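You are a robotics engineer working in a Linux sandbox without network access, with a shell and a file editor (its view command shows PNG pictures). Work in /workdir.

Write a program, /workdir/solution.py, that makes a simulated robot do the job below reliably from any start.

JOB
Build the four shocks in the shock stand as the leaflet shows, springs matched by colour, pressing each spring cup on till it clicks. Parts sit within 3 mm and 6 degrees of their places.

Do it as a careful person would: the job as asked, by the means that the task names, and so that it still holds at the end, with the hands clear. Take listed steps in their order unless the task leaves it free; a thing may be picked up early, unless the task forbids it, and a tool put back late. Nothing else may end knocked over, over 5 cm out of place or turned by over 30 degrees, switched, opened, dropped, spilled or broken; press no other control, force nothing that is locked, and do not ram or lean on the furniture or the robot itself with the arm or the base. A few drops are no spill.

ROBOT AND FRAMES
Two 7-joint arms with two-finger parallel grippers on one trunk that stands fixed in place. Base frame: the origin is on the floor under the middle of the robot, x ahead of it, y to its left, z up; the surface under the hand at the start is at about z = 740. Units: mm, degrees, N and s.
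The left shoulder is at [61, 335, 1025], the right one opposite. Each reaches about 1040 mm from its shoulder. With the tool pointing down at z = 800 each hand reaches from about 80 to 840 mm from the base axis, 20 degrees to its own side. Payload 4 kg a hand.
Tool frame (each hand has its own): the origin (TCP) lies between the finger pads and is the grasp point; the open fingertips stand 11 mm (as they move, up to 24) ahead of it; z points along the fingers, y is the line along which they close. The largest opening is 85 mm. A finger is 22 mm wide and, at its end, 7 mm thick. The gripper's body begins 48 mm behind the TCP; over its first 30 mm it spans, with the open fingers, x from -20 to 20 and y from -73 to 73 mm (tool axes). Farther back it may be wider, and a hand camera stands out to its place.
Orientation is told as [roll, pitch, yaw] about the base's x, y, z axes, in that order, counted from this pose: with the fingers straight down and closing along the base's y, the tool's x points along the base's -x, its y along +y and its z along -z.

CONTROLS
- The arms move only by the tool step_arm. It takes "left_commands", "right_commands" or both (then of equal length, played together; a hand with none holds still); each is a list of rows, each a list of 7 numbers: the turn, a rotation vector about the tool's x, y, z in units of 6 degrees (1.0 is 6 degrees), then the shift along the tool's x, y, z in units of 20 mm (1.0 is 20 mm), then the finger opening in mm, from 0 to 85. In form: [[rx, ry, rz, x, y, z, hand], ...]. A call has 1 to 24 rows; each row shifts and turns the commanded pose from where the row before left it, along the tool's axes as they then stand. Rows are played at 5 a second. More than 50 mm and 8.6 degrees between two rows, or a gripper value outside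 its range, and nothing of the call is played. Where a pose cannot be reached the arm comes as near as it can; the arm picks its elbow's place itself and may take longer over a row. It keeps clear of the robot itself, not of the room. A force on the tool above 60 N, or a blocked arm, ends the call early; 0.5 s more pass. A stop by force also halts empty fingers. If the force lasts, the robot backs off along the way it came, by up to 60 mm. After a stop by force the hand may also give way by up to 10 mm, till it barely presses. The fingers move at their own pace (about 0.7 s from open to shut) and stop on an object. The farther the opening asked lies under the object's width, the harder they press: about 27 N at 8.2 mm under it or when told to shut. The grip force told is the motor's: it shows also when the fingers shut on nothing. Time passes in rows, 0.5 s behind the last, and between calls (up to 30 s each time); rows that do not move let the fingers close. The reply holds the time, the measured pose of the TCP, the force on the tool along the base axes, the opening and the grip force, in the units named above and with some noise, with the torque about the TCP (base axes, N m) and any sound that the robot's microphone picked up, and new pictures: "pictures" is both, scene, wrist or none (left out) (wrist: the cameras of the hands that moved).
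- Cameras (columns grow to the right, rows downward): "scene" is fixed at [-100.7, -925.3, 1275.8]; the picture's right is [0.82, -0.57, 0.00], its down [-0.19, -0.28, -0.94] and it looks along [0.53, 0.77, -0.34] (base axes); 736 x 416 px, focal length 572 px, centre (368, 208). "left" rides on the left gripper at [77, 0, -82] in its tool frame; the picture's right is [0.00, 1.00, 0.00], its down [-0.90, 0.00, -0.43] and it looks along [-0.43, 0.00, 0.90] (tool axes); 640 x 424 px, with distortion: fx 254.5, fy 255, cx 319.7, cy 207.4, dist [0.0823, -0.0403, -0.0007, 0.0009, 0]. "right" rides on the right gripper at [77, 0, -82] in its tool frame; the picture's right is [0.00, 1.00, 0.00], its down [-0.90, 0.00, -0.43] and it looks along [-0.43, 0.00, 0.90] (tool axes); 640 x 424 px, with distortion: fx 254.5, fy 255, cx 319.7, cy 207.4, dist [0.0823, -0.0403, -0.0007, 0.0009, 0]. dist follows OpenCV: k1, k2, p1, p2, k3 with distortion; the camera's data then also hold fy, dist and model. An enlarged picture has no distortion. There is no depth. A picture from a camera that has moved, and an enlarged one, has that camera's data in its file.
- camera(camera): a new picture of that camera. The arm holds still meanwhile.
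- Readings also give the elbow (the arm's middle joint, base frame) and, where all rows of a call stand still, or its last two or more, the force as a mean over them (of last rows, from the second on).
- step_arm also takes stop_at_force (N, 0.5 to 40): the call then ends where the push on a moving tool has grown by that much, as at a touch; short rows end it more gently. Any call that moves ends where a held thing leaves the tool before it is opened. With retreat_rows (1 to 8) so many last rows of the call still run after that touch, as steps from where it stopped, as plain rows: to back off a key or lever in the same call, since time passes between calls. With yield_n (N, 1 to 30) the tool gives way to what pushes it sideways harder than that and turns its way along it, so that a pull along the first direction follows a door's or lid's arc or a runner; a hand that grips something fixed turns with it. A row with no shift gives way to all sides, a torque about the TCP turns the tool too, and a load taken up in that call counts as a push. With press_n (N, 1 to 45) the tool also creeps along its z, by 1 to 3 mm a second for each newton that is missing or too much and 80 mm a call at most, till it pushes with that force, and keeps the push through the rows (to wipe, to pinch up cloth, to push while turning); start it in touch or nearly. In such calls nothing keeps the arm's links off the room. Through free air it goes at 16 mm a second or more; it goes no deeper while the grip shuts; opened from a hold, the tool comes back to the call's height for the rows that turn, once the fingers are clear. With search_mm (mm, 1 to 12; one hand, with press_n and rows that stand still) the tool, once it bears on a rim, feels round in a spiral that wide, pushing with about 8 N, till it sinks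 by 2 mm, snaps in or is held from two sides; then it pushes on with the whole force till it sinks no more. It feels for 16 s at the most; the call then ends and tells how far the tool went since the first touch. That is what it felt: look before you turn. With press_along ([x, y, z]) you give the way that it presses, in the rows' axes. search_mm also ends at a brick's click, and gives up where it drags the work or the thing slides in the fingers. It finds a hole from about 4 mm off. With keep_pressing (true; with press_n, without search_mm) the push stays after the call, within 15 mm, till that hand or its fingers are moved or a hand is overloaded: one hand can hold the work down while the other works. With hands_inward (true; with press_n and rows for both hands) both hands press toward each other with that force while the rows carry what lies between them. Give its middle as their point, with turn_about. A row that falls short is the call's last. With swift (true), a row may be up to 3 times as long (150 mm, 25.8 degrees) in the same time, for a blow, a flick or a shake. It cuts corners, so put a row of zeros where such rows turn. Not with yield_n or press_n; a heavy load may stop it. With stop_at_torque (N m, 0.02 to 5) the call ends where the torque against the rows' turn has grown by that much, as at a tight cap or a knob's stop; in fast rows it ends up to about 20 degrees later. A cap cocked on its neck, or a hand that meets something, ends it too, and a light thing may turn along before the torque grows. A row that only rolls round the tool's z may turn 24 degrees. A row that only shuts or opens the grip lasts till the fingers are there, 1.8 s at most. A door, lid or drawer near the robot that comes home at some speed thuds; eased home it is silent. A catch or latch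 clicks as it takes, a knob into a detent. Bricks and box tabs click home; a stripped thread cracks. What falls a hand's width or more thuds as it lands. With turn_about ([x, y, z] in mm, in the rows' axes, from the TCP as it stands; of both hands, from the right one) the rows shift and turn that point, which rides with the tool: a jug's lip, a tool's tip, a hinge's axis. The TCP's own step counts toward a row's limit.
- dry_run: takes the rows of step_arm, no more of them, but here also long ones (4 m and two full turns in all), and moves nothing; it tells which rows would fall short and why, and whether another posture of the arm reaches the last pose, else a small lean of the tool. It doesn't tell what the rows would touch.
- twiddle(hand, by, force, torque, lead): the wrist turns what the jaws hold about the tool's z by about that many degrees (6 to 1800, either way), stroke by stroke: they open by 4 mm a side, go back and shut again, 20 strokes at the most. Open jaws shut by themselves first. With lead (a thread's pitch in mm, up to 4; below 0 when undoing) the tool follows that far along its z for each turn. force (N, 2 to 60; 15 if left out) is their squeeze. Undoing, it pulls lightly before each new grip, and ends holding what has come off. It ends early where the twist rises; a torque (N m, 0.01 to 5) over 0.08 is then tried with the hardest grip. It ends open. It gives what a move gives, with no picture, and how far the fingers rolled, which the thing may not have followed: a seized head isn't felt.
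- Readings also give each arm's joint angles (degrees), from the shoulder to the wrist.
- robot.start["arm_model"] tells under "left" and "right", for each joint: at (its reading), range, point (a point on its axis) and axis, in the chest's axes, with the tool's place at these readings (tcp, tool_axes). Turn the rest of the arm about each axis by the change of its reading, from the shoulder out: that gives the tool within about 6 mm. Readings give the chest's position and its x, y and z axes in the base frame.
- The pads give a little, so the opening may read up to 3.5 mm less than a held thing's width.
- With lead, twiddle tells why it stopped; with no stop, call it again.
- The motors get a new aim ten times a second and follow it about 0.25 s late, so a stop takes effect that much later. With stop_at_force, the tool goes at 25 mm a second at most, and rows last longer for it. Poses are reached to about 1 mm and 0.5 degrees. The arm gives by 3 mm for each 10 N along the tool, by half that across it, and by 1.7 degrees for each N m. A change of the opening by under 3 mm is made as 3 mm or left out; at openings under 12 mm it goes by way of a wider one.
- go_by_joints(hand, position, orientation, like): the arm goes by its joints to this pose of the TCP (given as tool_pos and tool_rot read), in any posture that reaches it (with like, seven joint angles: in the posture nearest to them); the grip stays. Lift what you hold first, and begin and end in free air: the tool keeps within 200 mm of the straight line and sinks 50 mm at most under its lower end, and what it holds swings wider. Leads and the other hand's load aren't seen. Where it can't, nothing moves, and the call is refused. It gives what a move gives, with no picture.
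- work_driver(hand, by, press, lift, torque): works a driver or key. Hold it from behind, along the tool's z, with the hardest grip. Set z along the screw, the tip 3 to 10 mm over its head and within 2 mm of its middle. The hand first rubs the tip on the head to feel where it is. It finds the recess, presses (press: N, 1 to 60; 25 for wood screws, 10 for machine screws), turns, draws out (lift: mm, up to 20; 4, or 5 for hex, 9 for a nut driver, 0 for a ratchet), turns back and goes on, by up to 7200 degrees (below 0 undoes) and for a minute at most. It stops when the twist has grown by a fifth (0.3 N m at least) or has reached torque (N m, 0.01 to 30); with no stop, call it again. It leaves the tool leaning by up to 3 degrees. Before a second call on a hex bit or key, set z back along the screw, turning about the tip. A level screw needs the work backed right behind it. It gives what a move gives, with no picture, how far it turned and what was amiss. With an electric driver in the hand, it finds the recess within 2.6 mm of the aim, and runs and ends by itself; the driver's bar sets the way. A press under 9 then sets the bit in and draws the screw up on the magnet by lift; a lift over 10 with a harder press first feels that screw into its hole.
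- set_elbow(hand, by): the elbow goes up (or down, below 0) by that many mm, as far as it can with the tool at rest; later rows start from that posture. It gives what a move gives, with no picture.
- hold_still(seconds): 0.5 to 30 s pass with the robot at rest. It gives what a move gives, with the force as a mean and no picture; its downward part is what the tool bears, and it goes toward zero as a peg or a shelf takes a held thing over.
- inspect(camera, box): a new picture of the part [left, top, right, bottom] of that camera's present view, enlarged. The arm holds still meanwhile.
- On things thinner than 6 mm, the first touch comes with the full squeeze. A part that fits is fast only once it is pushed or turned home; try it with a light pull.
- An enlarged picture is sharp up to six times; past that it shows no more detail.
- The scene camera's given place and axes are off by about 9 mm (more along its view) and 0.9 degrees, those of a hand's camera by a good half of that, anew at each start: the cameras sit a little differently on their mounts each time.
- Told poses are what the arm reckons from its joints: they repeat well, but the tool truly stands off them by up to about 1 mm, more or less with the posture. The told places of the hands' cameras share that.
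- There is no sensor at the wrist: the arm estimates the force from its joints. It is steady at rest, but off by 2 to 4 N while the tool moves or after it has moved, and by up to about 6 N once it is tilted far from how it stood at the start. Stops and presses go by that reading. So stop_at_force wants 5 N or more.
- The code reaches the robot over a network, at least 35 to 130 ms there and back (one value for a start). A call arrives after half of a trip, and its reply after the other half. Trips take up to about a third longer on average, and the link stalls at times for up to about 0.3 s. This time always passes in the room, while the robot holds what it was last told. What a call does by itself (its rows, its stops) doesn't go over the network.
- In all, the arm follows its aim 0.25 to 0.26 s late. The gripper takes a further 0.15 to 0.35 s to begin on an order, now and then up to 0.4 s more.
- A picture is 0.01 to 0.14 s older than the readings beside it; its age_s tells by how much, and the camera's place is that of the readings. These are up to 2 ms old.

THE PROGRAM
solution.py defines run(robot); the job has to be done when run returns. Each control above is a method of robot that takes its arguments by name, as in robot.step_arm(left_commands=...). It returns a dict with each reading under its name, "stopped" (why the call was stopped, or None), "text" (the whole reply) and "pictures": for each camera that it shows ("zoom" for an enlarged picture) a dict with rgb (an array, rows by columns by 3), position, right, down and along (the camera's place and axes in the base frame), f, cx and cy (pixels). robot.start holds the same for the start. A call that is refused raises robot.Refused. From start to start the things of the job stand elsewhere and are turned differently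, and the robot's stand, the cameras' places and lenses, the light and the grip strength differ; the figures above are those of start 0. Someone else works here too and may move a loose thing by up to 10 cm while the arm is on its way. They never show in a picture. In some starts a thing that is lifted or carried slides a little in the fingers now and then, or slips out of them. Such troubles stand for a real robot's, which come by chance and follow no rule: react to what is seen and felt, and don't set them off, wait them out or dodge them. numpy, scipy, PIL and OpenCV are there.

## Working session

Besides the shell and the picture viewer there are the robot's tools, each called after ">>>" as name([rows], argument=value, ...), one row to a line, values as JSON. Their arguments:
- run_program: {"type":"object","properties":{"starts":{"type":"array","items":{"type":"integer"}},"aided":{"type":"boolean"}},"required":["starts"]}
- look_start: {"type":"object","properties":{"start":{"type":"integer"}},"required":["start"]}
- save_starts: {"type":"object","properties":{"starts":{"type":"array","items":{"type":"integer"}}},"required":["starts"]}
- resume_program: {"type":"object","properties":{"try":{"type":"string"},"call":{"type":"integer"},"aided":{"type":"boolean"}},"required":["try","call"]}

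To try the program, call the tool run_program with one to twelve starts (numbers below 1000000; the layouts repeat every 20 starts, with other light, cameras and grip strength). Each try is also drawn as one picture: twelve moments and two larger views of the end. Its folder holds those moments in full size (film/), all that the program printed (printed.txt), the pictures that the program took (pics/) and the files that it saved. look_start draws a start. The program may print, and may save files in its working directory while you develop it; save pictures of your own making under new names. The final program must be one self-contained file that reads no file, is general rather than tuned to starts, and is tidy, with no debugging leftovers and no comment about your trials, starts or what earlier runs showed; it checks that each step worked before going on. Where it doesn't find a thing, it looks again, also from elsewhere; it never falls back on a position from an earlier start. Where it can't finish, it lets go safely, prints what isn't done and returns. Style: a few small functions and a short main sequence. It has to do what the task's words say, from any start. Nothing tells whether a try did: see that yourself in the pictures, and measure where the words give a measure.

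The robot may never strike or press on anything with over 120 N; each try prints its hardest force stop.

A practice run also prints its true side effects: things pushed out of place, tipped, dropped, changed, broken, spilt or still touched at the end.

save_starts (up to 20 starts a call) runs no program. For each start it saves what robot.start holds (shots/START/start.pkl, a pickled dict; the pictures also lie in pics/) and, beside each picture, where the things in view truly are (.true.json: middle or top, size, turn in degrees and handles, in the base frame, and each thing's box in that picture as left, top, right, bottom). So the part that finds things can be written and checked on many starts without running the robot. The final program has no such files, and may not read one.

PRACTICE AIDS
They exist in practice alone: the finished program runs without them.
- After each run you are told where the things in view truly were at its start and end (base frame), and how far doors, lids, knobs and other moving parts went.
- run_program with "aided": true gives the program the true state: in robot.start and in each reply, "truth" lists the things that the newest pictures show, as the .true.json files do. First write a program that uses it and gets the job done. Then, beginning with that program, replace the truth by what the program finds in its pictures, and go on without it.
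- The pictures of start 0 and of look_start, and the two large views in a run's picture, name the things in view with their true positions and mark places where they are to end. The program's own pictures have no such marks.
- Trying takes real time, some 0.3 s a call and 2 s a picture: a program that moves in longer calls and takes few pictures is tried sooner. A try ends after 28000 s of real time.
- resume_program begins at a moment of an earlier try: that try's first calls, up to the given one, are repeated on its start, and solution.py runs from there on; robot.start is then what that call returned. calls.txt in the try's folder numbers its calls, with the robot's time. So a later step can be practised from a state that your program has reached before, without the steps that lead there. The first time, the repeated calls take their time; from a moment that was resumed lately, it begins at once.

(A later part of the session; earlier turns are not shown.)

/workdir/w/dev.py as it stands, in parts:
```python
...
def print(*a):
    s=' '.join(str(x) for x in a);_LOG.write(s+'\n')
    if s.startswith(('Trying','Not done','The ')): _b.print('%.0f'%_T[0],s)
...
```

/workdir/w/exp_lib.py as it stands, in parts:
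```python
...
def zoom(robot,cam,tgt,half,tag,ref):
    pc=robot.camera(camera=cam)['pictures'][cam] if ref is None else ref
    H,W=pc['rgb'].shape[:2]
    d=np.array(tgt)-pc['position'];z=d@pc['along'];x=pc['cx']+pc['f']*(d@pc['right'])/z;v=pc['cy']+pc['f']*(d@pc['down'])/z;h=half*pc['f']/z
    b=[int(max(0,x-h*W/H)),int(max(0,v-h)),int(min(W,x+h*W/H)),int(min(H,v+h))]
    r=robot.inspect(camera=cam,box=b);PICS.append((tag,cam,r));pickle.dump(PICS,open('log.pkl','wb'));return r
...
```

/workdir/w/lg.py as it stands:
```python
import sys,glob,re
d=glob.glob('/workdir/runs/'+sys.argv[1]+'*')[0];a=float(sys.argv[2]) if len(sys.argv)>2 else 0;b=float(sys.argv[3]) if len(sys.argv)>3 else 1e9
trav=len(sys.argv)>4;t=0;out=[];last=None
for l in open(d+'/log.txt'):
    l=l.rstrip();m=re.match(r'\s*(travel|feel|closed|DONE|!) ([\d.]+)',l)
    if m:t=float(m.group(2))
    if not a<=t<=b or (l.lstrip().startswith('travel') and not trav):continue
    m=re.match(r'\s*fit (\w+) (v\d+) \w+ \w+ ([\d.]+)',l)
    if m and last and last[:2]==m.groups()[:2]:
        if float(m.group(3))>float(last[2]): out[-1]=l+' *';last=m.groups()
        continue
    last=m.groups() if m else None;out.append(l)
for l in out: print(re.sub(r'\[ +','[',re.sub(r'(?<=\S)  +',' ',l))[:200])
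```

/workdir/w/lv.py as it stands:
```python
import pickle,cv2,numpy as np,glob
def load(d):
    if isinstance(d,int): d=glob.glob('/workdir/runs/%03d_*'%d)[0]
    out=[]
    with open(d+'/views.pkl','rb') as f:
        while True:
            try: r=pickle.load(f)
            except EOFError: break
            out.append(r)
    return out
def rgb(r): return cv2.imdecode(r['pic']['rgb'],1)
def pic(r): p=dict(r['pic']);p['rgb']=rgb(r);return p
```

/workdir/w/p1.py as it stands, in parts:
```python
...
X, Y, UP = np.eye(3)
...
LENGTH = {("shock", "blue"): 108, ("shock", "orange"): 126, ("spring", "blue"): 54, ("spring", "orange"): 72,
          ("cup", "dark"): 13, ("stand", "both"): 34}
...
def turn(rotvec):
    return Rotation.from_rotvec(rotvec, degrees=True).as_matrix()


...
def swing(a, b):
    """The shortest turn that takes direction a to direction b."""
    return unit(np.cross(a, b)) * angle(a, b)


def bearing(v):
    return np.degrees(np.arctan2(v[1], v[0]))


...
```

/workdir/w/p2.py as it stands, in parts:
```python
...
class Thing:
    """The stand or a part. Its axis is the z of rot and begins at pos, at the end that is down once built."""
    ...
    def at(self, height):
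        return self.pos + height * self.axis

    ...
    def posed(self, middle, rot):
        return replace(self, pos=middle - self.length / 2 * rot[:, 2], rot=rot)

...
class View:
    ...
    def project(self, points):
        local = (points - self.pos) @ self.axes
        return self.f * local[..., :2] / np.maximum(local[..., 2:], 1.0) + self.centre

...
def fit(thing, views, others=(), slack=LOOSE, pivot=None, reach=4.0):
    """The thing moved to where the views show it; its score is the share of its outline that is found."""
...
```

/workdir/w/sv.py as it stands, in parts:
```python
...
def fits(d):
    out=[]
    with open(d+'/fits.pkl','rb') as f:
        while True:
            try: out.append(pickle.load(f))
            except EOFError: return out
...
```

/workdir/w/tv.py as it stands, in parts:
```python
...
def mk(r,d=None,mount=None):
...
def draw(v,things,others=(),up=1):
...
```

View /workdir/runs/031_start270/film.png

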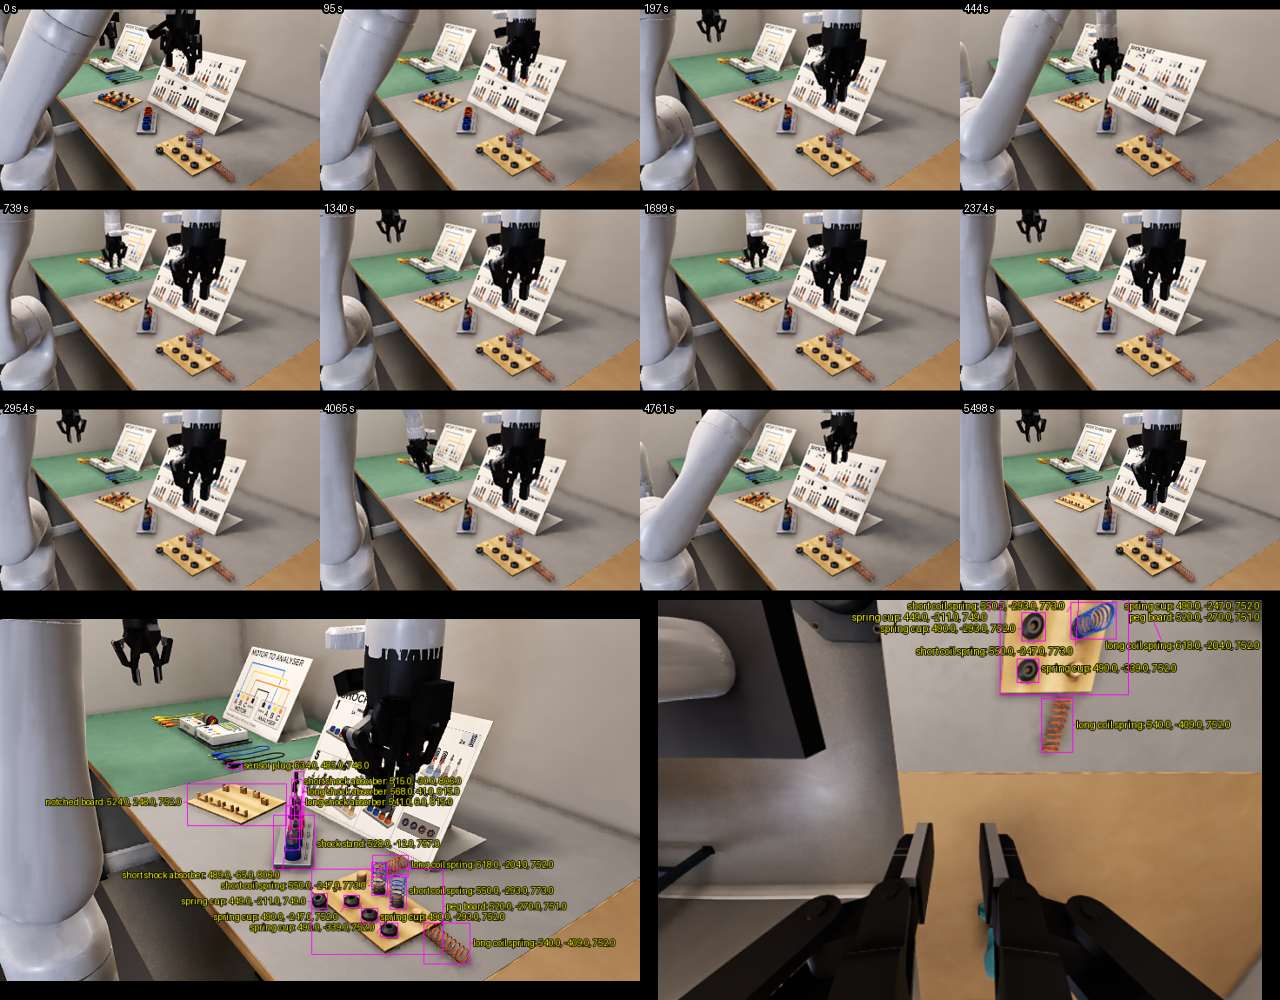

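```bash
cd /workdir; ls runs/031_start270/pics/*.png | sed 's/.*\///' | sort -n | head -50 | tr '\n' ' '; python3 - <<'E'
from PIL import Image
import glob,re
fs=sorted(glob.glob('runs/031_start270/pics/*zoom.png'),key=lambda f:int(re.search(r'(\d+)_zoom',f).group(1)))
print(len(fs))
idx=[i for i,f in enumerate(fs)]
sel=fs[12:18]
ims=[Image.open(f) for f in sel]
w,h=ims[0].size
o=Image.new('RGB',(2*w,3*h))
for i,im in enumerate(ims): o.paste(im,((i%2)*w,(i//2)*h))
o.save('w/a.png'); print(sel,o.size)
E
```

```text
213_left.png 214_right.png 219_zoom.png 222_zoom.png 225_zoom.png 228_zoom.png 231_zoom.png 235_zoom.png 241_zoom.png 244_zoom.png 247_zoom.png 251_zoom.png 254_zoom.png 257_zoom.png 263_zoom.png 266_zoom.png 271_zoom.png 281_zoom.png 284_zoom.png 288_zoom.png 291_zoom.png 296_zoom.png 306_zoom.png 309_zoom.png 314_zoom.png 321_zoom.png 324_zoom.png 329_zoom.png 339_zoom.png 342_zoom.png 347_zoom.png 357_zoom.png 360_zoom.png 364_zoom.png 367_zoom.png 371_zoom.png 379_zoom.png 382_zoom.png 386_zoom.png 394_zoom.png 397_zoom.png 401_zoom.png 408_zoom.png 411_zoom.png 416_zoom.png 423_zoom.png 426_zoom.png 429_zoom.png 432_zoom.png 437_zoom.png 425
['runs/031_start270/pics/263_zoom.png', 'runs/031_start270/pics/266_zoom.png', 'runs/031_start270/pics/271_zoom.png', 'runs/031_start270/pics/281_zoom.png', 'runs/031_start270/pics/284_zoom.png', 'runs/031_start270/pics/288_zoom.png'] (1280, 1266)
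```

View /workdir/w/a.png

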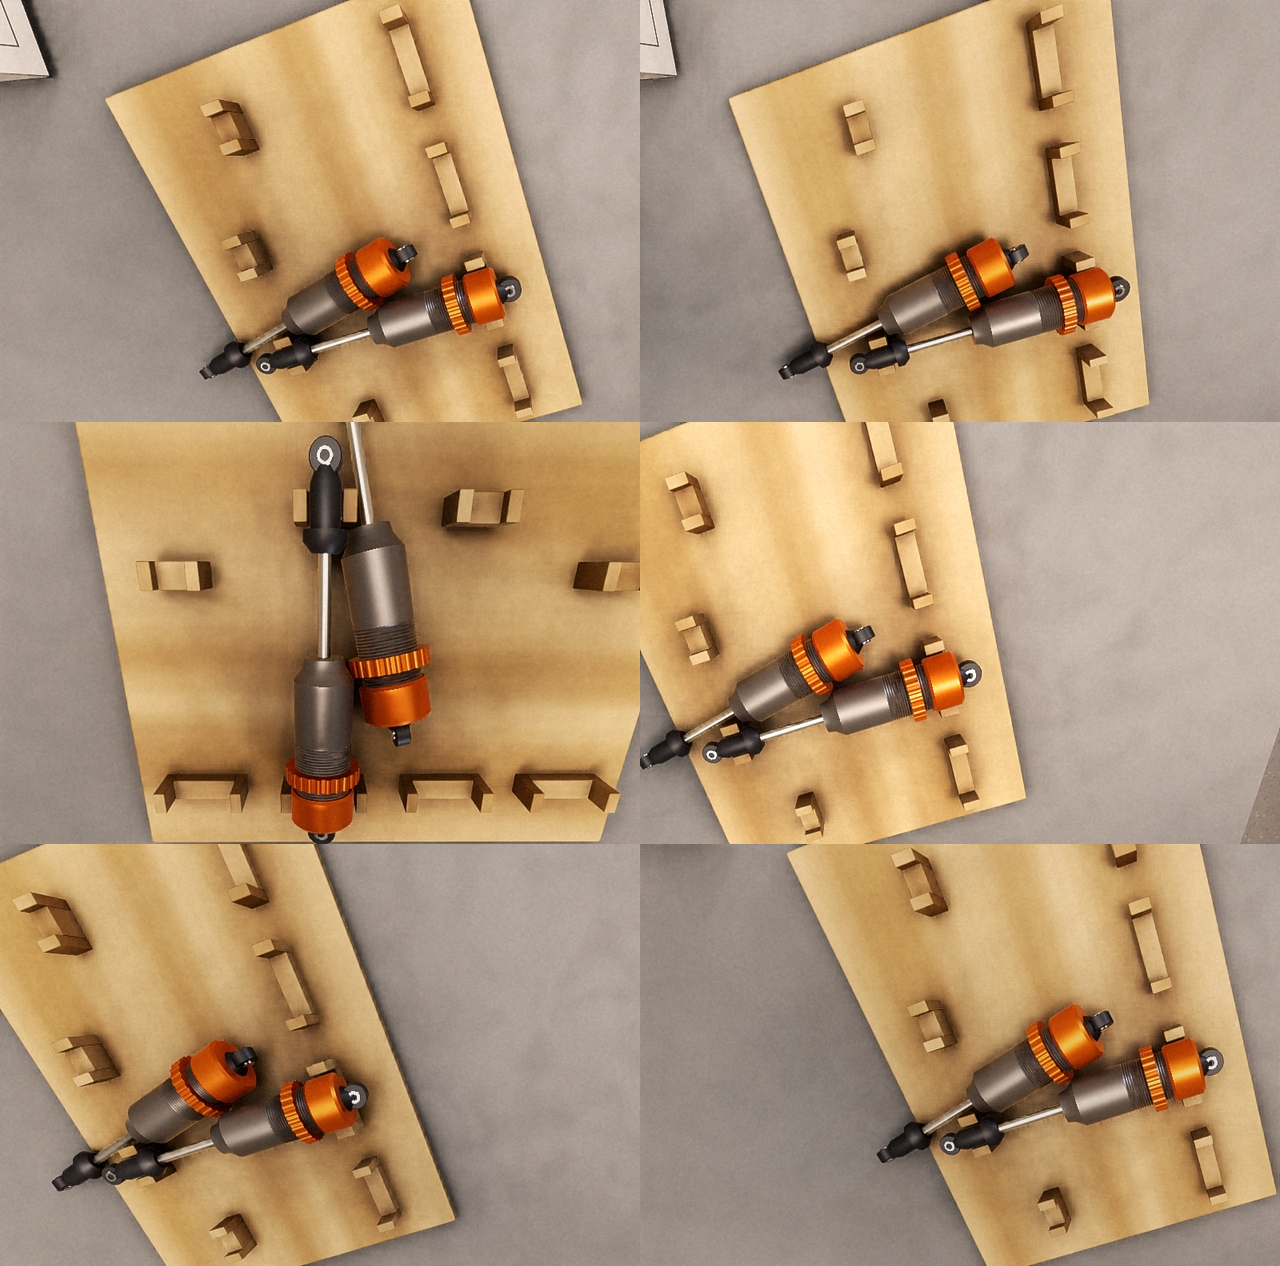

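```bash
cd /workdir; cat w/dev.py w/mk.sh w/sv.py; ls runs | grep -E "^02[79]"; ls runs/029_start241; python3 w/lg.py 029_start241 | grep -E "is_seated|put|fit" | head -60
```

```text
# ---- development logging
import pickle as _pk, builtins as _b, time as _t, inspect as _ins
_LOG=open('log.txt','w',buffering=1);_N=[0];_TR=[None];_T=[0]
def print(*a):
    s=' '.join(str(x) for x in a);_LOG.write(s+'\n')
    if s.startswith(('Trying','Not done','The ')): _b.print('%.0f'%_T[0],s)
np.set_printoptions(suppress=True,precision=1,linewidth=200)
_NAMES={('shock','blue'):'short shock',('shock','orange'):'long shock',('spring','blue'):'short coil',('spring','orange'):'long coil',('cup','dark'):'cup',('stand','both'):'stand'}
def _err(t):
    T=[x for x in _TR[0] or [] if _NAMES[t.kind,t.colour] in x['name']]
    if not T: return ''
    b=min(T,key=lambda x:np.linalg.norm(t.middle-x['centre']));return 'err %s tilt %.0f/%s'%(t.middle-b['centre'],angle(t.axis,UP),b['tilt'])
def _d(t): return '%s %s %.2f at %s ax %s'%(t.kind,t.colour,t.score,t.middle,np.round(t.axis*100).astype(int))
_read=Arm.read
def _r(s,reply):
    s.reply=reply;_read(s,reply);s.push=reply[s.side+'_wrist_force'][2];_T[0]=reply['time_s']
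    if reply.get('stopped') or 'heard' in reply['text']: print('     !',reply['time_s'],s.side,s.pos,'F',s.push,'w',s.width,(reply['stopped'] or '')[:150],reply.get('heard',''))
    return reply
Arm.read=_r
_look=Arm.look
def _l(s,points,margin=0):
    got=[];rb=s.robot
    class _R:
        def hold_still(_,**k): return rb.hold_still(**k)
        def inspect(_,**k): got.append(rb.inspect(**k));return got[-1]
    s.robot=_R()
    try: v=_look(s,points,margin)
    finally: s.robot=rb
    pic=dict(got[-1]['pictures']['zoom']);pic['rgb']=cv2.imencode('.png',pic['rgb'])[1]
    v.index=_N[0];_N[0]+=1;_TR[0]=got[-1].get('truth');tag=_ins.stack()[1].function
    rec=dict(new=1,tag=tag,side=s.side,pic=pic,pos=s.pos,rot=s.rot,width=s.width,eye=s.eye,white=s.white,mount=s.mount,truth=_TR[0],t=_T[0],points=points,held=None if not s.held else dict(s.held.__dict__),fingers=v.fingers)
    with open('views.pkl','ab') as f:_pk.dump(rec,f)
    return v
Arm.look=_l
_travel=Arm.travel
def _tr(s,pos,rot):
    w=s.winding(pos,rot);_travel(s,pos,rot);print('        travel',_T[0],s.side,pos,'w%d D%d lean%d'%(w,s.stretch(pos,rot),angle(rot[:,2],-UP)),'q',np.round(s.joints).astype(int))
Arm.travel=_tr
_feel=Arm.feel_to
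def _fe(s,pos,*a,**k):
    r=_feel(s,pos,*a,**k);print('    feel',_T[0],s.side,'goal',pos,'off',s.pos-pos,'F',s.push);return r
Arm.feel_to=_fe
_fit=fit
def fit(thing,views,others=(),slack=LOOSE,pivot=None,reach=4.0):
    r=_fit(thing,views,others,slack,pivot,reach);who=_ins.currentframe().f_back.f_code.co_name
    if who in('pick','measure_held','renew_stand','is_seated','line_up','aim_at'):
        print('    fit',who,'v%d'%views[-1].index,_d(r),'moved',r.middle-thing.middle,'%.1f'%angle(r.axis,thing.axis),_err(r))
        with open('fits.pkl','ab') as f:_pk.dump((who,[v.index for v in views],thing.__dict__,[o.__dict__ for o in others],slack,pivot,reach,r.__dict__),f)
    return r
def _wrap(name,after):
    f=globals()[name]
    def g(*a,**k):
        t=_t.process_time();r=f(*a,**k);after(r,_t.process_time()-t,*a);return r
    globals()[name]=g
_wrap('calibrate',lambda r,t,b,a:print('CAL',a.side,a.mount,_err(b.stand),'yaw %.1f'%bearing(b.stand.rot[:,0]),'v%d'%_N[0]))
_wrap('scan',lambda r,t,b,c,rad,w:print('  scan',c,rad,'v%d cpu %.1f'%(r[1][0].index,t),*['\n      '+_d(x)+' '+_err(x) for x in r[0]]))
_wrap('best_pick',lambda r,t,*a:print('  pick',r[0].side,_d(r[1]),'heldax',np.round(r[2].axis*100),'yaw %.0f cpu %.1f'%(tilt_and_yaw(hand_pose(r[1],r[2])[1])[1],t)))
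_wrap('best_handover',lambda r,t,*a:print('  handover',_d(r[0]),'heldax',np.round(r[1].axis*100),'cpu %.1f'%t))
_wrap('close_on',lambda r,t,a,*x:print('  closed',_T[0],a.side,a.width,'F',a.push,'grip',a.reply[a.side+'_grasp_force']))
_wrap('install',lambda r,t,b,s:print('DONE',_T[0],s.kind,s.pos[0]))
cd /workdir; cat w/p1.py w/p2.py w/p3.py w/p4.py w/dev.py > solution.py; python3 -c "import ast;ast.parse(open('solution.py').read())"
# show logged fits: sv.py run view... (refit with the present code)
from tv import *
def fits(d):
    out=[]
    with open(d+'/fits.pkl','rb') as f:
        while True:
            try: out.append(pickle.load(f))
            except EOFError: return out
if __name__=='__main__':
    d=glob.glob('/workdir/runs/'+sys.argv[1]+'*')[0];L=load(d);F=fits(d);ims=[]
    for i in map(int,sys.argv[2:]):
        v=mk(L[i]);c=[f for f in F if f[1][-1]==i]
        if not c: ims.append(draw(v,[]));continue
        who,vs,t,oth,slack,pivot,reach,r=max(c,key=lambda f:f[-1]['score']);oth=[Thing(**o) for o in oth]
        f=fit(Thing(**t),[mk(L[k]) for k in vs],oth,slack,pivot,reach);print(i,who,round(r['score'],2),round(f.score,2),f.middle-Thing(**r).middle,Match(f,v,oth,1.5).seen)
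        ims.append(draw(v,[f],oth))
    mont(ims,'/workdir/w/a.png',3 if len(ims)>4 else 2,640)
027_start224
027_start225
027_start226
027_start227
027_start228
027_start229
027_start230
027_start231
027_start232
027_start233
027_start234
027_start235
029_start236
029_start237
029_start238
029_start239
029_start240
029_start241
029_start243
029_start245
029_start246
029_start250
029_start254
029_start255
calls.txt
film
film.png
fits.pkl
log.txt
pics
printed.txt
solution.py
views.pkl
    fit pick v18 shock blue 0.86 at [532.5 362.7 761.9] ax [98 21 2] moved [-0.9 -0.2 -0.6] 0.9
    fit measure_held v19 shock blue 0.89 at [505.7 -0.5 963. ] ax [0 -72 69] moved [0.2 -0.5 -1.8] 9.1 *
    fit renew_stand v20 stand both 0.86 at [503.3 19.6 757. ] ax [0 0 100] moved [0.3 -0.5 0. ] 0.0
    fit measure_held v21 shock blue 0.93 at [455.4 -25.6 956.7] ax [0 1 100] moved [0.1 0.2 -0.1] 0.7
    fit renew_stand v22 stand both 0.96 at [503.2 19.8 757. ] ax [0 0 100] moved [-0.1 0.2 0. ] 0.0
    fit is_seated v23 shock blue 0.93 at [456.4 -26.2 805.7] ax [0 1 100] moved [0.3 0.3 -0.2] 0.4
    fit pick v26 shock blue 0.88 at [560.9 227.9 762.2] ax [98 21 2] moved [-1.4 -0.2 -0.6] 1.0
    fit measure_held v27 shock blue 0.90 at [504.4 0.4 964.3] ax [0 -72 69] moved [0.4 -0. 3.3] 1.8 *
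    fit renew_stand v28 stand both 0.84 at [503.5 19.9 757. ] ax [0 0 100] moved [0.3 0.1 0. ] 0.0
    fit measure_held v29 shock blue 0.93 at [487.6 4.7 956.2] ax [-1 1 100] moved [0.5 0.4 0.1] 0.5
    fit renew_stand v30 stand both 0.97 at [503.3 19.9 757. ] ax [0 0 100] moved [-0.2 0.1 0. ] 0.0
    fit is_seated v31 shock blue 0.93 at [487.8 4.8 805.8] ax [0 0 100] moved [0.3 0.3 -0.2] 0.4
    fit pick v34 shock orange 0.77 at [560.1 274.4 761.9] ax [98 21 1] moved [-1.5 -0.3 -0.5] 0.3
    fit measure_held v35 shock orange 0.88 at [503.2 0.2 966. ] ax [-1 -71 70] moved [0.2 0.1 -0.5] 0.9
    fit renew_stand v36 stand both 0.86 at [503.1 19.8 757. ] ax [0 0 100] moved [-0.2 -0.1 0. ] 0.0
    fit measure_held v37 shock orange 0.93 at [517.7 35.5 964.6] ax [-1 1 100] moved [0.3 0.2 -0.2] 0.6
    fit renew_stand v38 stand both 0.95 at [502.9 20.2 757. ] ax [0 0 100] moved [-0.2 0.4 0. ] 0.0
    fit is_seated v39 shock orange 0.91 at [518.6 35.7 814.7] ax [0 0 100] moved [0.2 0. -0.4] 0.1
    fit pick v42 shock orange 0.76 at [550.7 319.4 762. ] ax [98 21 1] moved [-1.6 -0.4 -0.7] 0.4
    fit measure_held v43 shock orange 0.87 at [502.5 0.4 964.4] ax [-1 -72 70] moved [0.2 0.1 -0.6] 0.8
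    fit renew_stand v44 stand both 0.90 at [502.9 20.1 757. ] ax [0 0 100] moved [-0. -0.1 0. ] 0.0
    fit measure_held v45 shock orange 0.93 at [549.7 66.8 963.9] ax [-1 1 100] moved [0.2 0.4 -0.5] 0.5
    fit renew_stand v46 stand both 0.98 at [503. 20. 757.] ax [0 0 100] moved [0.2 -0.1 0. ] 0.0
    fit is_seated v47 shock orange 0.93 at [549.8 66.5 814.7] ax [0 0 100] moved [-0.1 0.1 -0.4] 0.2
    fit pick v50 spring blue 0.92 at [551.9 -198.2 772.7] ax [1 2 100] moved [-0.4 0.1 -0.3] 1.3
    fit renew_stand v51 stand both 0.88 at [503.5 19.8 757. ] ax [0 0 100] moved [0.5 -0.2 0. ] 0.0
    fit measure_held v52 spring blue 0.94 at [456.1 -27.4 928.7] ax [1 -1 100] moved [0.7 -0.4 -0.6] 0.7
    fit is_seated v53 spring blue 0.84 at [455.8 -26.1 810.3] ax [-1 1 100] moved [-0.5 0.3 -0.1] 0.8
    fit pick v56 spring blue 0.96 at [551.7 -244.1 772.2] ax [1 1 100] moved [-0.5 0. -0.4] 1.0
    fit renew_stand v57 stand both 0.86 at [503.4 19.7 757. ] ax [0 0 100] moved [-0.1 -0.1 0. ] 0.0
    fit measure_held v58 spring blue 0.81 at [487.4 3.8 929.5] ax [2 1 100] moved [0.7 -0.6 -0. ] 1.1
    fit is_seated v59 spring blue 0.79 at [488.4 4.4 810.3] ax [2 0 100] moved [0.8 0.1 -0.1] 1.4
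    fit pick v62 spring orange 0.97 at [571.3 -361.1 750.6] ax [3 100 3] moved [0.1 -1.5 -1.7] 1.8
    fit measure_held v63 spring orange 0.89 at [503.7 0.3 963.5] ax [1 71 70] moved [1.2 2.3 -2. ] 8.1 *
    fit renew_stand v64 stand both 0.69 at [501.6 20.9 757. ] ax [0 0 100] moved [-1.8 1.2 0. ] 0.0
    fit measure_held v65 spring orange 0.95 at [520.1 35.2 938.8] ax [0 0 100] moved [0.3 -0.2 0.5] 0.2
    fit is_seated v66 spring orange 0.80 at [517.3 35.7 819.3] ax [0 -2 100] moved [0.1 -0.6 -0.3] 0.9
    fit pick v69 spring orange 0.96 at [551.6 -152.2 780.9] ax [0 0 100] moved [-0.7 -0.5 -0.1] 0.1
    fit renew_stand v70 stand both 0.90 at [502.7 20.4 757. ] ax [0 0 100] moved [1.1 -0.5 0. ] 0.0
    fit measure_held v71 spring orange 0.91 at [549.3 64.1 936.7] ax [-1 -2 100] moved [-0.1 -1.4 4. ] 1.0 *
    fit is_seated v72 spring orange 0.79 at [550.2 66.6 819.6] ax [0 0 100] moved [0.5 -0.1 0. ] 0.4
    fit pick v75 cup dark 0.93 at [492.2 -197.8 752.7] ax [-1 -1 100] moved [-0.3 0.1 -0.3] 0.6
    fit renew_stand v76 stand both 0.80 at [503.2 19.5 757. ] ax [0 0 100] moved [0.4 -0.9 0. ] 0.0
    fit measure_held v77 cup dark 0.83 at [456.8 -28.1 907.2] ax [0 1 100] moved [0.1 -0.6 -1.7] 14.8 *
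    fit is_seated v78 cup dark 0.93 at [456.1 -27. 842.2] ax [0 0 100] moved [0.2 -0.3 0.6] 0.3
    fit pick v81 cup dark 0.89 at [491.9 -243.7 753.1] ax [-1 -1 100] moved [-0.1 -0. -0.3] 0.9
    fit renew_stand v82 stand both 0.86 at [503.2 19.8 757. ] ax [0 0 100] moved [0. 0.2 0. ] 0.0
    fit measure_held v83 cup dark 0.82 at [486.9 1.1 905.2] ax [1 8 100] moved [-0.3 -1.5 1.8] 11.4 *
    fit is_seated v84 cup dark 0.84 at [487.5 3.8 842.4] ax [0 -1 100] moved [0.2 -0.5 0.8] 0.5
    fit pick v87 cup dark 0.86 at [491.6 -290.4 752. ] ax [-1 0 100] moved [-0.2 -0.3 0. ] 0.4
    fit renew_stand v88 stand both 0.86 at [503. 20.2 757. ] ax [0 0 100] moved [-0.1 0.5 0. ] 0.0
    fit measure_held v89 cup dark 0.81 at [520.6 36. 909.9] ax [-2 -3 100] moved [0.9 0.6 -3.6] 2.1 *
    fit is_seated v90 cup dark 0.86 at [518.2 35. 861.1] ax [-1 -2 100] moved [-0.4 -0.6 1.4] 1.0
    fit pick v93 cup dark 0.94 at [469.7 -128.4 752.2] ax [0 0 100] moved [-0.9 0.1 -0.2] 0.3
    fit renew_stand v94 stand both 0.92 at [502.6 20.5 757. ] ax [0 0 100] moved [-0.5 0.2 0. ] 0.0
    fit measure_held v95 cup dark 0.80 at [549.7 66.2 908.7] ax [-1 -3 100] moved [0.6 0.1 -3.8] 2.1 *
    fit is_seated v96 cup dark 0.84 at [549.2 66.3 861.1] ax [-1 -1 100] moved [-0.3 -0.3 1.3] 0.4
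```

```bash
cd /workdir; ls; ls shots | head -30; python3 - <<'E'
import json,glob
f=sorted(glob.glob('shots/*/pics/*scene.true.json'))[0]
print(f); d=json.load(open(f)); 
for t in (d if isinstance(d,list) else d.get('things',d)): print(t)
E
```

```text
pics
runs
shots
solution.py
start0
w
0
1
10
11
12
13
14
15
16
17
18
19
2
3
4
5
6
7
8
9
shots/0/pics/000_scene.true.json
{'name': 'shock stand', 'centre': [528.0, -6.0, 757.0], 'size': [190.0, 72.0, 34.0], 'yaw': -146.0, 'tilt': 0, 'foot_top_z': [740.0, 774.0], 'box': [328, 236, 391, 285]}
{'name': 'short shock absorber', 'centre': [543.0, 375.0, 764.0], 'size': [26.0, 26.0, 108.0], 'yaw': 94.0, 'tilt': 90, 'foot_top_z': [751.0, 777.0], 'box': [268, 199, 303, 212]}
{'name': 'long shock absorber', 'centre': [555.0, 329.0, 764.0], 'size': [26.0, 26.0, 126.0], 'yaw': 94.0, 'tilt': 90, 'foot_top_z': [751.0, 777.0], 'box': [277, 202, 318, 217]}
{'name': 'long shock absorber', 'centre': [558.0, 283.0, 764.0], 'size': [26.0, 26.0, 126.0], 'yaw': 94.0, 'tilt': 90, 'foot_top_z': [751.0, 777.0], 'box': [286, 206, 328, 222]}
{'name': 'short shock absorber', 'centre': [552.0, 237.0, 764.0], 'size': [26.0, 26.0, 108.0], 'yaw': 94.0, 'tilt': 90, 'foot_top_z': [751.0, 777.0], 'box': [296, 213, 332, 227]}
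{'name': 'long coil spring', 'centre': [553.0, -121.0, 782.0], 'size': [24.0, 24.0, 72.0], 'yaw': -78.0, 'tilt': 0, 'foot_top_z': [746.0, 818.0], 'box': [397, 244, 410, 280]}
{'name': 'short coil spring', 'centre': [567.0, -175.0, 773.0], 'size': [24.0, 24.0, 54.0], 'yaw': -106.0, 'tilt': 0, 'foot_top_z': [746.0, 800.0], 'box': [419, 259, 432, 289]}
{'name': 'short coil spring', 'centre': [546.0, -233.0, 773.0], 'size': [24.0, 24.0, 54.0], 'yaw': -88.0, 'tilt': 0, 'foot_top_z': [746.0, 800.0], 'box': [431, 273, 445, 304]}
{'name': 'long coil spring', 'centre': [547.0, -279.0, 782.0], 'size': [24.0, 24.0, 72.0], 'yaw': -88.0, 'tilt': 0, 'foot_top_z': [746.0, 818.0], 'box': [448, 274, 463, 314]}
{'name': 'spring cup', 'centre': [483.0, -143.0, 752.0], 'size': [26.0, 25.0, 13.0], 'yaw': -88.0, 'tilt': 0, 'foot_top_z': [746.0, 759.0], 'box': [375, 284, 388, 294]}
{'name': 'spring cup', 'centre': [485.0, -189.0, 752.0], 'size': [26.0, 25.0, 13.0], 'yaw': -88.0, 'tilt': 0, 'foot_top_z': [746.0, 759.0], 'box': [390, 293, 404, 304]}
{'name': 'spring cup', 'centre': [459.0, -229.0, 752.0], 'size': [26.0, 25.0, 13.0], 'yaw': -176.0, 'tilt': 0, 'foot_top_z': [746.0, 759.0], 'box': [392, 306, 406, 317]}
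{'name': 'spring cup', 'centre': [487.0, -281.0, 752.0], 'size': [26.0, 25.0, 13.0], 'yaw': -88.0, 'tilt': 0, 'foot_top_z': [746.0, 759.0], 'box': [423, 314, 438, 325]}
{'name': 'peg board', 'centre': [515.0, -211.0, 751.0], 'size': [192.0, 124.0, 22.0], 'yaw': -88.0, 'tilt': 0, 'foot_top_z': [740.0, 762.0], 'box': [360, 275, 478, 338]}
{'name': 'notched board', 'centre': [558.0, 306.0, 752.0], 'size': [192.0, 152.0, 24.0], 'yaw': -86.0, 'tilt': 0, 'foot_top_z': [740.0, 764.0], 'box': [260, 201, 348, 237]}
{'name': 'leaflet', 'centre': [769.0, 60.0, 873.0], 'size': [420.0, 193.0, 265.0], 'yaw': -89.0, 'tilt': 0, 'foot_top_z': [740.0, 1005.0], 'box': [347, 110, 519, 270]}
```

```bash
cd /workdir/w; cat tv.py; python3 - <<'E'
from tv import *
d='/workdir/runs/029_start241'
L=load(d)
ims=[cv2.imdecode(L[i]['pic']['rgb'],1) for i in (19,21,23,47,53,96)]
o=np.vstack([np.hstack(ims[i:i+2]) for i in (0,2,4)])
cv2.imwrite('a.png',o[:,:,::-1])
E
```

```text
import sys,pickle,time;sys.path.insert(0,'/workdir/w')
from lv import *;from mont import mont
src=''.join(open('/workdir/w/'+f).read() for f in('p1.py','p2.py','p3.py','p4.py'))
exec(compile(src,'sol','exec'))
np.set_printoptions(precision=1,suppress=True,linewidth=200)
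_wh={}
def mk(r,d=None,mount=None):
    a=Arm.__new__(Arm);a.eye=r['eye'];w=r['white']
    if w[0]==1:
        k=(d,r['side'])
        if k not in _wh:_wh[k]=white_of(cv2.imread(f"/workdir/runs/{d}/pics/000_{r['side']}.png")[:,:,::-1])
        w=_wh[k]
    f=r.get('fingers')
    if f is None: f=corners(a.boxes(r['width'])[:4])@r['rot'].T+r['pos']
    p=pic(r);v=View(p,r['pos']+r['rot']@r['eye'][0] if r.get('new') else np.array(p['position'],float),w,r['mount'] if mount is None else mount,f);v.rgb=p['rgb'];v.rec=r
    c=r['points'].mean(0);v.aim=c,np.abs(r['points']-c)[:,:2].max()
    return v
def draw(v,things,others=(),up=1):
    im=np.ascontiguousarray(v.rgb[:,:,::-1]);im=cv2.resize(im,None,fx=up,fy=up,interpolation=cv2.INTER_CUBIC)
    for f in v.fingers: cv2.polylines(im,[(v.project(f[v.hull(f)])*up).astype(np.int32)],True,(255,255,0),1)
    for t in things:
        oth=[o for o in others if o is not t]
        for shade,sort,pts,px,n,seen in outlines(t,v,oth):
            off,st=nearest_edges(v,shade,sort,px,n,v.scale(t.middle),1.5);ok=(st>.25)&(abs(off)<max(.7*v.scale(t.middle),1))
            for p,s,o in zip(px,seen,ok):
                if s: cv2.circle(im,tuple((((p+.5)*up-.5)*16).astype(int)),14,(0,255,0) if o else(255,0,255),-1,cv2.LINE_AA,4)
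        cv2.putText(im,'%.2f'%t.score,tuple((v.project(t.middle)*up).astype(int)),0,.5,(255,255,255),1)
    return im
RUNS=['007_start24','008_start46','008_start34','008_start55','008_start16','008_start70']
def tr(r,name): return [t for t in r['truth'] if name in t['name']]
```

View /workdir/w/a.png

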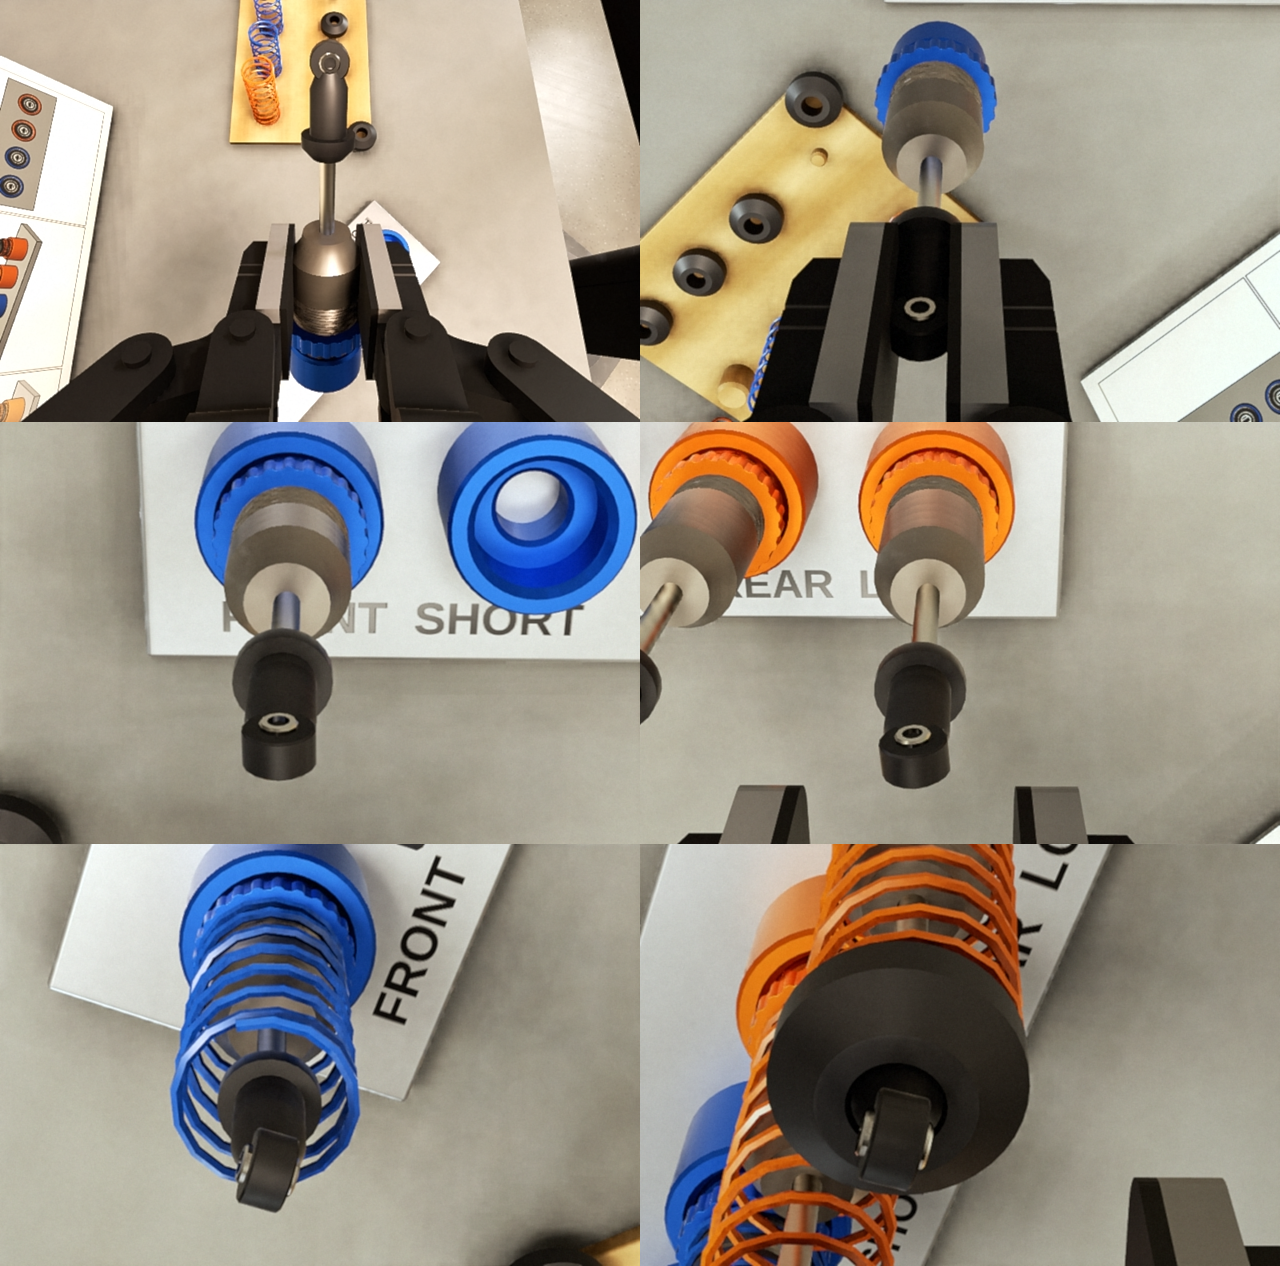

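```bash
cd /workdir/w; cat > eye0.py <<'E'
from tv import *
from sv import fits
import os
rows=[]
for d in sorted(glob.glob('/workdir/runs/0[12]*')):
    if not os.path.exists(d+'/views.pkl') or not os.path.exists(d+'/fits.pkl'): continue
    try: L=load(d);F=fits(d)
    except Exception as e: continue
    if not L or not L[-1].get('truth'): continue
    out=[]
    for who,vs,t,oth,slack,pivot,reach,r in F:
        if who=='is_seated' and t['kind']=='shock' and r['score']>.5:
            T=L[vs[0]]['truth'];th=Thing(**r)
            sh=[x for x in T if 'absorber' in x['name']]
            if not sh: continue
            b=min(sh,key=lambda x:np.linalg.norm(th.middle-x['centre']));st=Thing(**oth[0])
            e=(b['yaw']-bearing(st.rot[:,0])+90)%180-90
            want=(bearing(Thing(**t).rot[:,0])-bearing(st.rot[:,0]))%180-90
            out.append((round(e),));rows.append(dict(d=d,rec=L[vs[0]],r=r,oth=oth,e=e,yaw=b['yaw']))
    fin={}
    for rec in L[-25:]:
        for x in rec['truth'] or []:
            if 'absorber' in x['name'] and x['tilt']<5: fin[round(((np.array(x['centre'])-st.pos)@st.rot[:,0]+66)/44)]=round((x['yaw']-bearing(st.rot[:,0])+90)%180-90)
    print(d[14:],[o[0] for o in out],[fin[k] for k in sorted(fin)])
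pickle.dump(rows,open('eye_rows.pkl','wb'))
E
python3 eye0.py
```

```text
010_start22 [-7, 0, 1, 5] [-7, 2, 1, 5]
010_start46 [-1, -9, 63] [-1, -10, 63]
010_start55 [-9] [-9, -14]
011_start101 [-6, -2, -2, -2] [-4, 0, -2, 0]
011_start103 [-10, 1, 3, 4] [-11, 0, 3, 5]
011_start104 [-1, -3, -3, -4] [0, -3, -1, -2]
011_start106 [2, 2, 12, -4] [0, 2, 8, -2]
011_start108 [-1, -2, -1, -3] [-1, -1, -1, -2]
011_start109 [-2, -6, -4, 3] [-1, -8, -4, 3]
011_start110 [0, 1, 0, -1] [-1, 2, 0, -2]
011_start112 [0, -7, 2] [0, -7, 1]
011_start114 [0, 0, -1, 2] [0, 0, -1, 1]
011_start115 [1, 0, 4, 5] [3, -1, 2, 5]
012_start112 [0, 0, 12, 2] [1, 0, 11, 2]
012_start120 [-6, 1, 3, 2] [-6, 3, 1, 2]
012_start123 [2, -4, -10, -5] [2, 0, -10, -5]
012_start125 [-1, -2, -12, -4] [-1, -1, -10, -4]
012_start127 [1, 3, 2, 3] [0, 0, 2, 2]
012_start131 [-1, 6, 2, 4] [3, 6, 3, 4]
012_start133 [0, 2, 2, 4] [0, 2, 1, 4]
012_start137 [0, 1, 2, 5] [2, 0, 2, 5]
012_start138 [-1, 0, -2, -2] [0, 0, -3, -2]
012_start139 [1, 1, 2, 4] [1, 0, 0, 5]
012_start141 [2, 2, 4, 3] [1, 3, 3, 2]
012_start149 [0, 1, 0, -1] [1, 1, 0, -1]
013_start120 [] []
013_start125 [] []
013_start138 [] []
014_start112 [0, -12, 6, 14] [-1, -12, 6, 16]
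014_start133 [0, -2, -5, -3] [0, 0, -5, -5]
014_start139 [-1, -2, -4, -3] [1, -2, -4, -1]
014_start149 [-1, -1, 0, -2] [-1, -1, 1, -3]
014_start160 [5, 3, 2, -2] [4, 3, 2, -3]
014_start163 [-11, -4, -3, -11] [-9, -4, -4, -10]
014_start165 [1, 2, 3, 2] [-1, 1, 2, 2]
014_start167 [1, 0, 3, 3] [0, 0, 1, 1]
014_start171 [-1, 0, 1, 2] [0, -1, 0, 2]
014_start177 [0, 1, 5, 2] [0, 1, 5, 3]
015_start120 [] [-43, -43, -39]
015_start125 [-1, -2, -3, -3] [-1, -1, -2, -3]
015_start138 [] [-56, -57, -54]
015_start141 [] [23, 22, 23, 24]
023_start211 [] [-4, -3, 10, -2]
024_start201 [] [24, 36, 21, 13]
```

```bash
cd /workdir/w; cat > eye1.py <<'E'
from tv import *
rows=pickle.load(open('eye_rows.pkl','rb'))
_p=pieces
R,T,H=4.6,5.0,4.6
def pieces(kind,colour):
    if kind=='eye': return [('dark',((0,R),(T,R)),0)]
    return _p(kind,colour)
LENGTH['eye','dark']=T
def eye_of(shock,view,oth,start=0):
    rot=shock.rot@turn(UP*start)@turn(Y*90)
    e=Thing('eye','dark',UP,rot).posed(shock.at(shock.length-H),rot)
    neck=replace(shock,pos=shock.at(-6))
    return fit(e,[view],oth+[neck],np.array([1,1,.7,1,1,25]),reach=2),oth+[neck]
if __name__=='__main__':
    ims=[];E=[]
    for k,r in enumerate(rows):
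        if not r['rec'].get('new'): continue
        v=mk(r['rec']);oth=[Thing(**o) for o in r['oth']];sh=Thing(**r['r']);st=oth[0]
        sh=replace(sh,rot=turn(swing(UP,sh.axis))@st.rot@turn(UP*90))
        e,o=eye_of(sh,v,oth)
        m=(bearing(e.axis)-bearing(st.rot[:,0]))%180-90
        E.append((m,r['e'],e.score,*((e.middle-sh.at(sh.length-H))@sh.rot)))
        if k%9==0 or abs(m-r['e'])>5:
            im=draw(v,[e],o,2);c=(v.project(e.middle)*2).astype(int);im=cv2.copyMakeBorder(im,200,200,200,200,0)[c[1]:c[1]+360,c[0]+40:c[0]+360]
            if im.shape[:2]==(360,320): cv2.putText(im,'%.0f/%d'%(m,r['e']),(5,20),0,.7,(0,0,255),2);ims.append(im)
    E=np.array(E);print(len(E));print(E[:60]);d=E[:,0]-E[:,1];print(np.percentile(d,[2,10,25,50,75,90,98]))
    ims=ims[:16];ims+=[ims[0]*0]*(-len(ims)%4)
    cv2.imwrite('a.png',np.vstack([np.hstack(ims[i:i+4]) for i in range(0,len(ims),4)]))
E
python3 eye1.py
```

```text
44
[[ -1.9   0.2   0.3   0.5   0.3   0.2]
 [ -3.2 -11.8   0.2   0.1   0.1   0.1]
 [ -2.6   6.3   0.5  -1.5  -0.   -0.2]
 [ -3.6  14.4   0.4  -1.7   0.2  -0.3]
 [ -2.9   0.    0.1   1.1  -0.1  -0.1]
 [ -1.3  -2.    0.2  -1.   -0.4   0.2]
 [  1.6  -5.    0.1   0.5   0.1  -0.1]
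 [ -4.3  -3.1   0.    0.4  -0.1  -0.1]
 [ -4.9  -0.7   0.2   0.6   0.1  -0. ]
 [  3.5  -1.7   0.2   0.2   0.1  -0. ]
 [ -6.7  -3.7   0.2   0.7  -0.2  -0.2]
 [ -8.6  -2.8   0.2   0.8   0.3   0.1]
 [ -0.5  -0.6   0.2  -0.3  -0.    0. ]
 [  0.3  -0.6   0.3  -0.3  -0.1   0. ]
 [  0.6   0.4   0.3  -2.1  -0.1  -0.4]
 [  0.7  -1.6   0.4  -1.9  -0.1  -0.4]
 [  2.1   5.1   0.2  -0.8   0.   -0.1]
 [  2.5   3.    0.3  -0.2   0.    0. ]
 [  2.7   2.1   0.1  -1.2  -0.1  -0.3]
 [  2.9  -1.8   0.4  -2.   -0.2  -0.4]
 [  2.5 -11.1   0.2   0.4  -0.3  -0. ]
 [  3.8  -4.1   0.2   0.7  -0.1  -0. ]
 [  5.4  -3.1   0.1   0.6  -0.1  -0. ]
 [  2.8 -11.2   0.1   0.6  -0.1  -0.1]
 [  2.8   0.5   0.2   1.   -0.   -0.1]
 [  2.1   1.5   0.1   0.5  -0.   -0.1]
 [  3.4   3.5   0.1   0.6  -0.1  -0.1]
 [  1.7   2.4   0.1   0.3   0.   -0. ]
 [  1.9   1.1   0.2   0.3   0.2   0.1]
 [  1.8   0.2   0.2   0.2   0.    0.1]
 [  1.6   3.1   0.1   0.7   0.1  -0.1]
 [  3.8   3.    0.1   0.8   0.1  -0.2]
 [ -7.1  -1.2   0.2   0.7   0.3  -0.1]
 [ -1.1  -0.3   0.2   0.5   0.1  -0.1]
 [ -4.6   0.7   0.1   1.2   0.4  -0.2]
 [ -3.1   1.7   0.1   1.2   0.3  -0.1]
 [ -1.3   0.5   0.3  -0.5   0.    0. ]
 [ -0.9   1.5   0.2  -0.   -0.1   0.1]
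 [ -2.5   5.4   0.    0.4   0.1  -0.1]
 [  8.4   2.4   0.    0.4   0.1  -0.1]
 [  4.1  -0.7   0.2  -0.5   0.    0. ]
 [  3.   -1.8   0.1  -0.3  -0.    0. ]
 [ -1.4  -2.8   0.1   0.3   0.   -0.1]
 [  0.7  -2.8   0.    0.5   0.1  -0.1]]
[-10.2  -5.7  -2.5   0.4   3.8   7.5  13.7]
```

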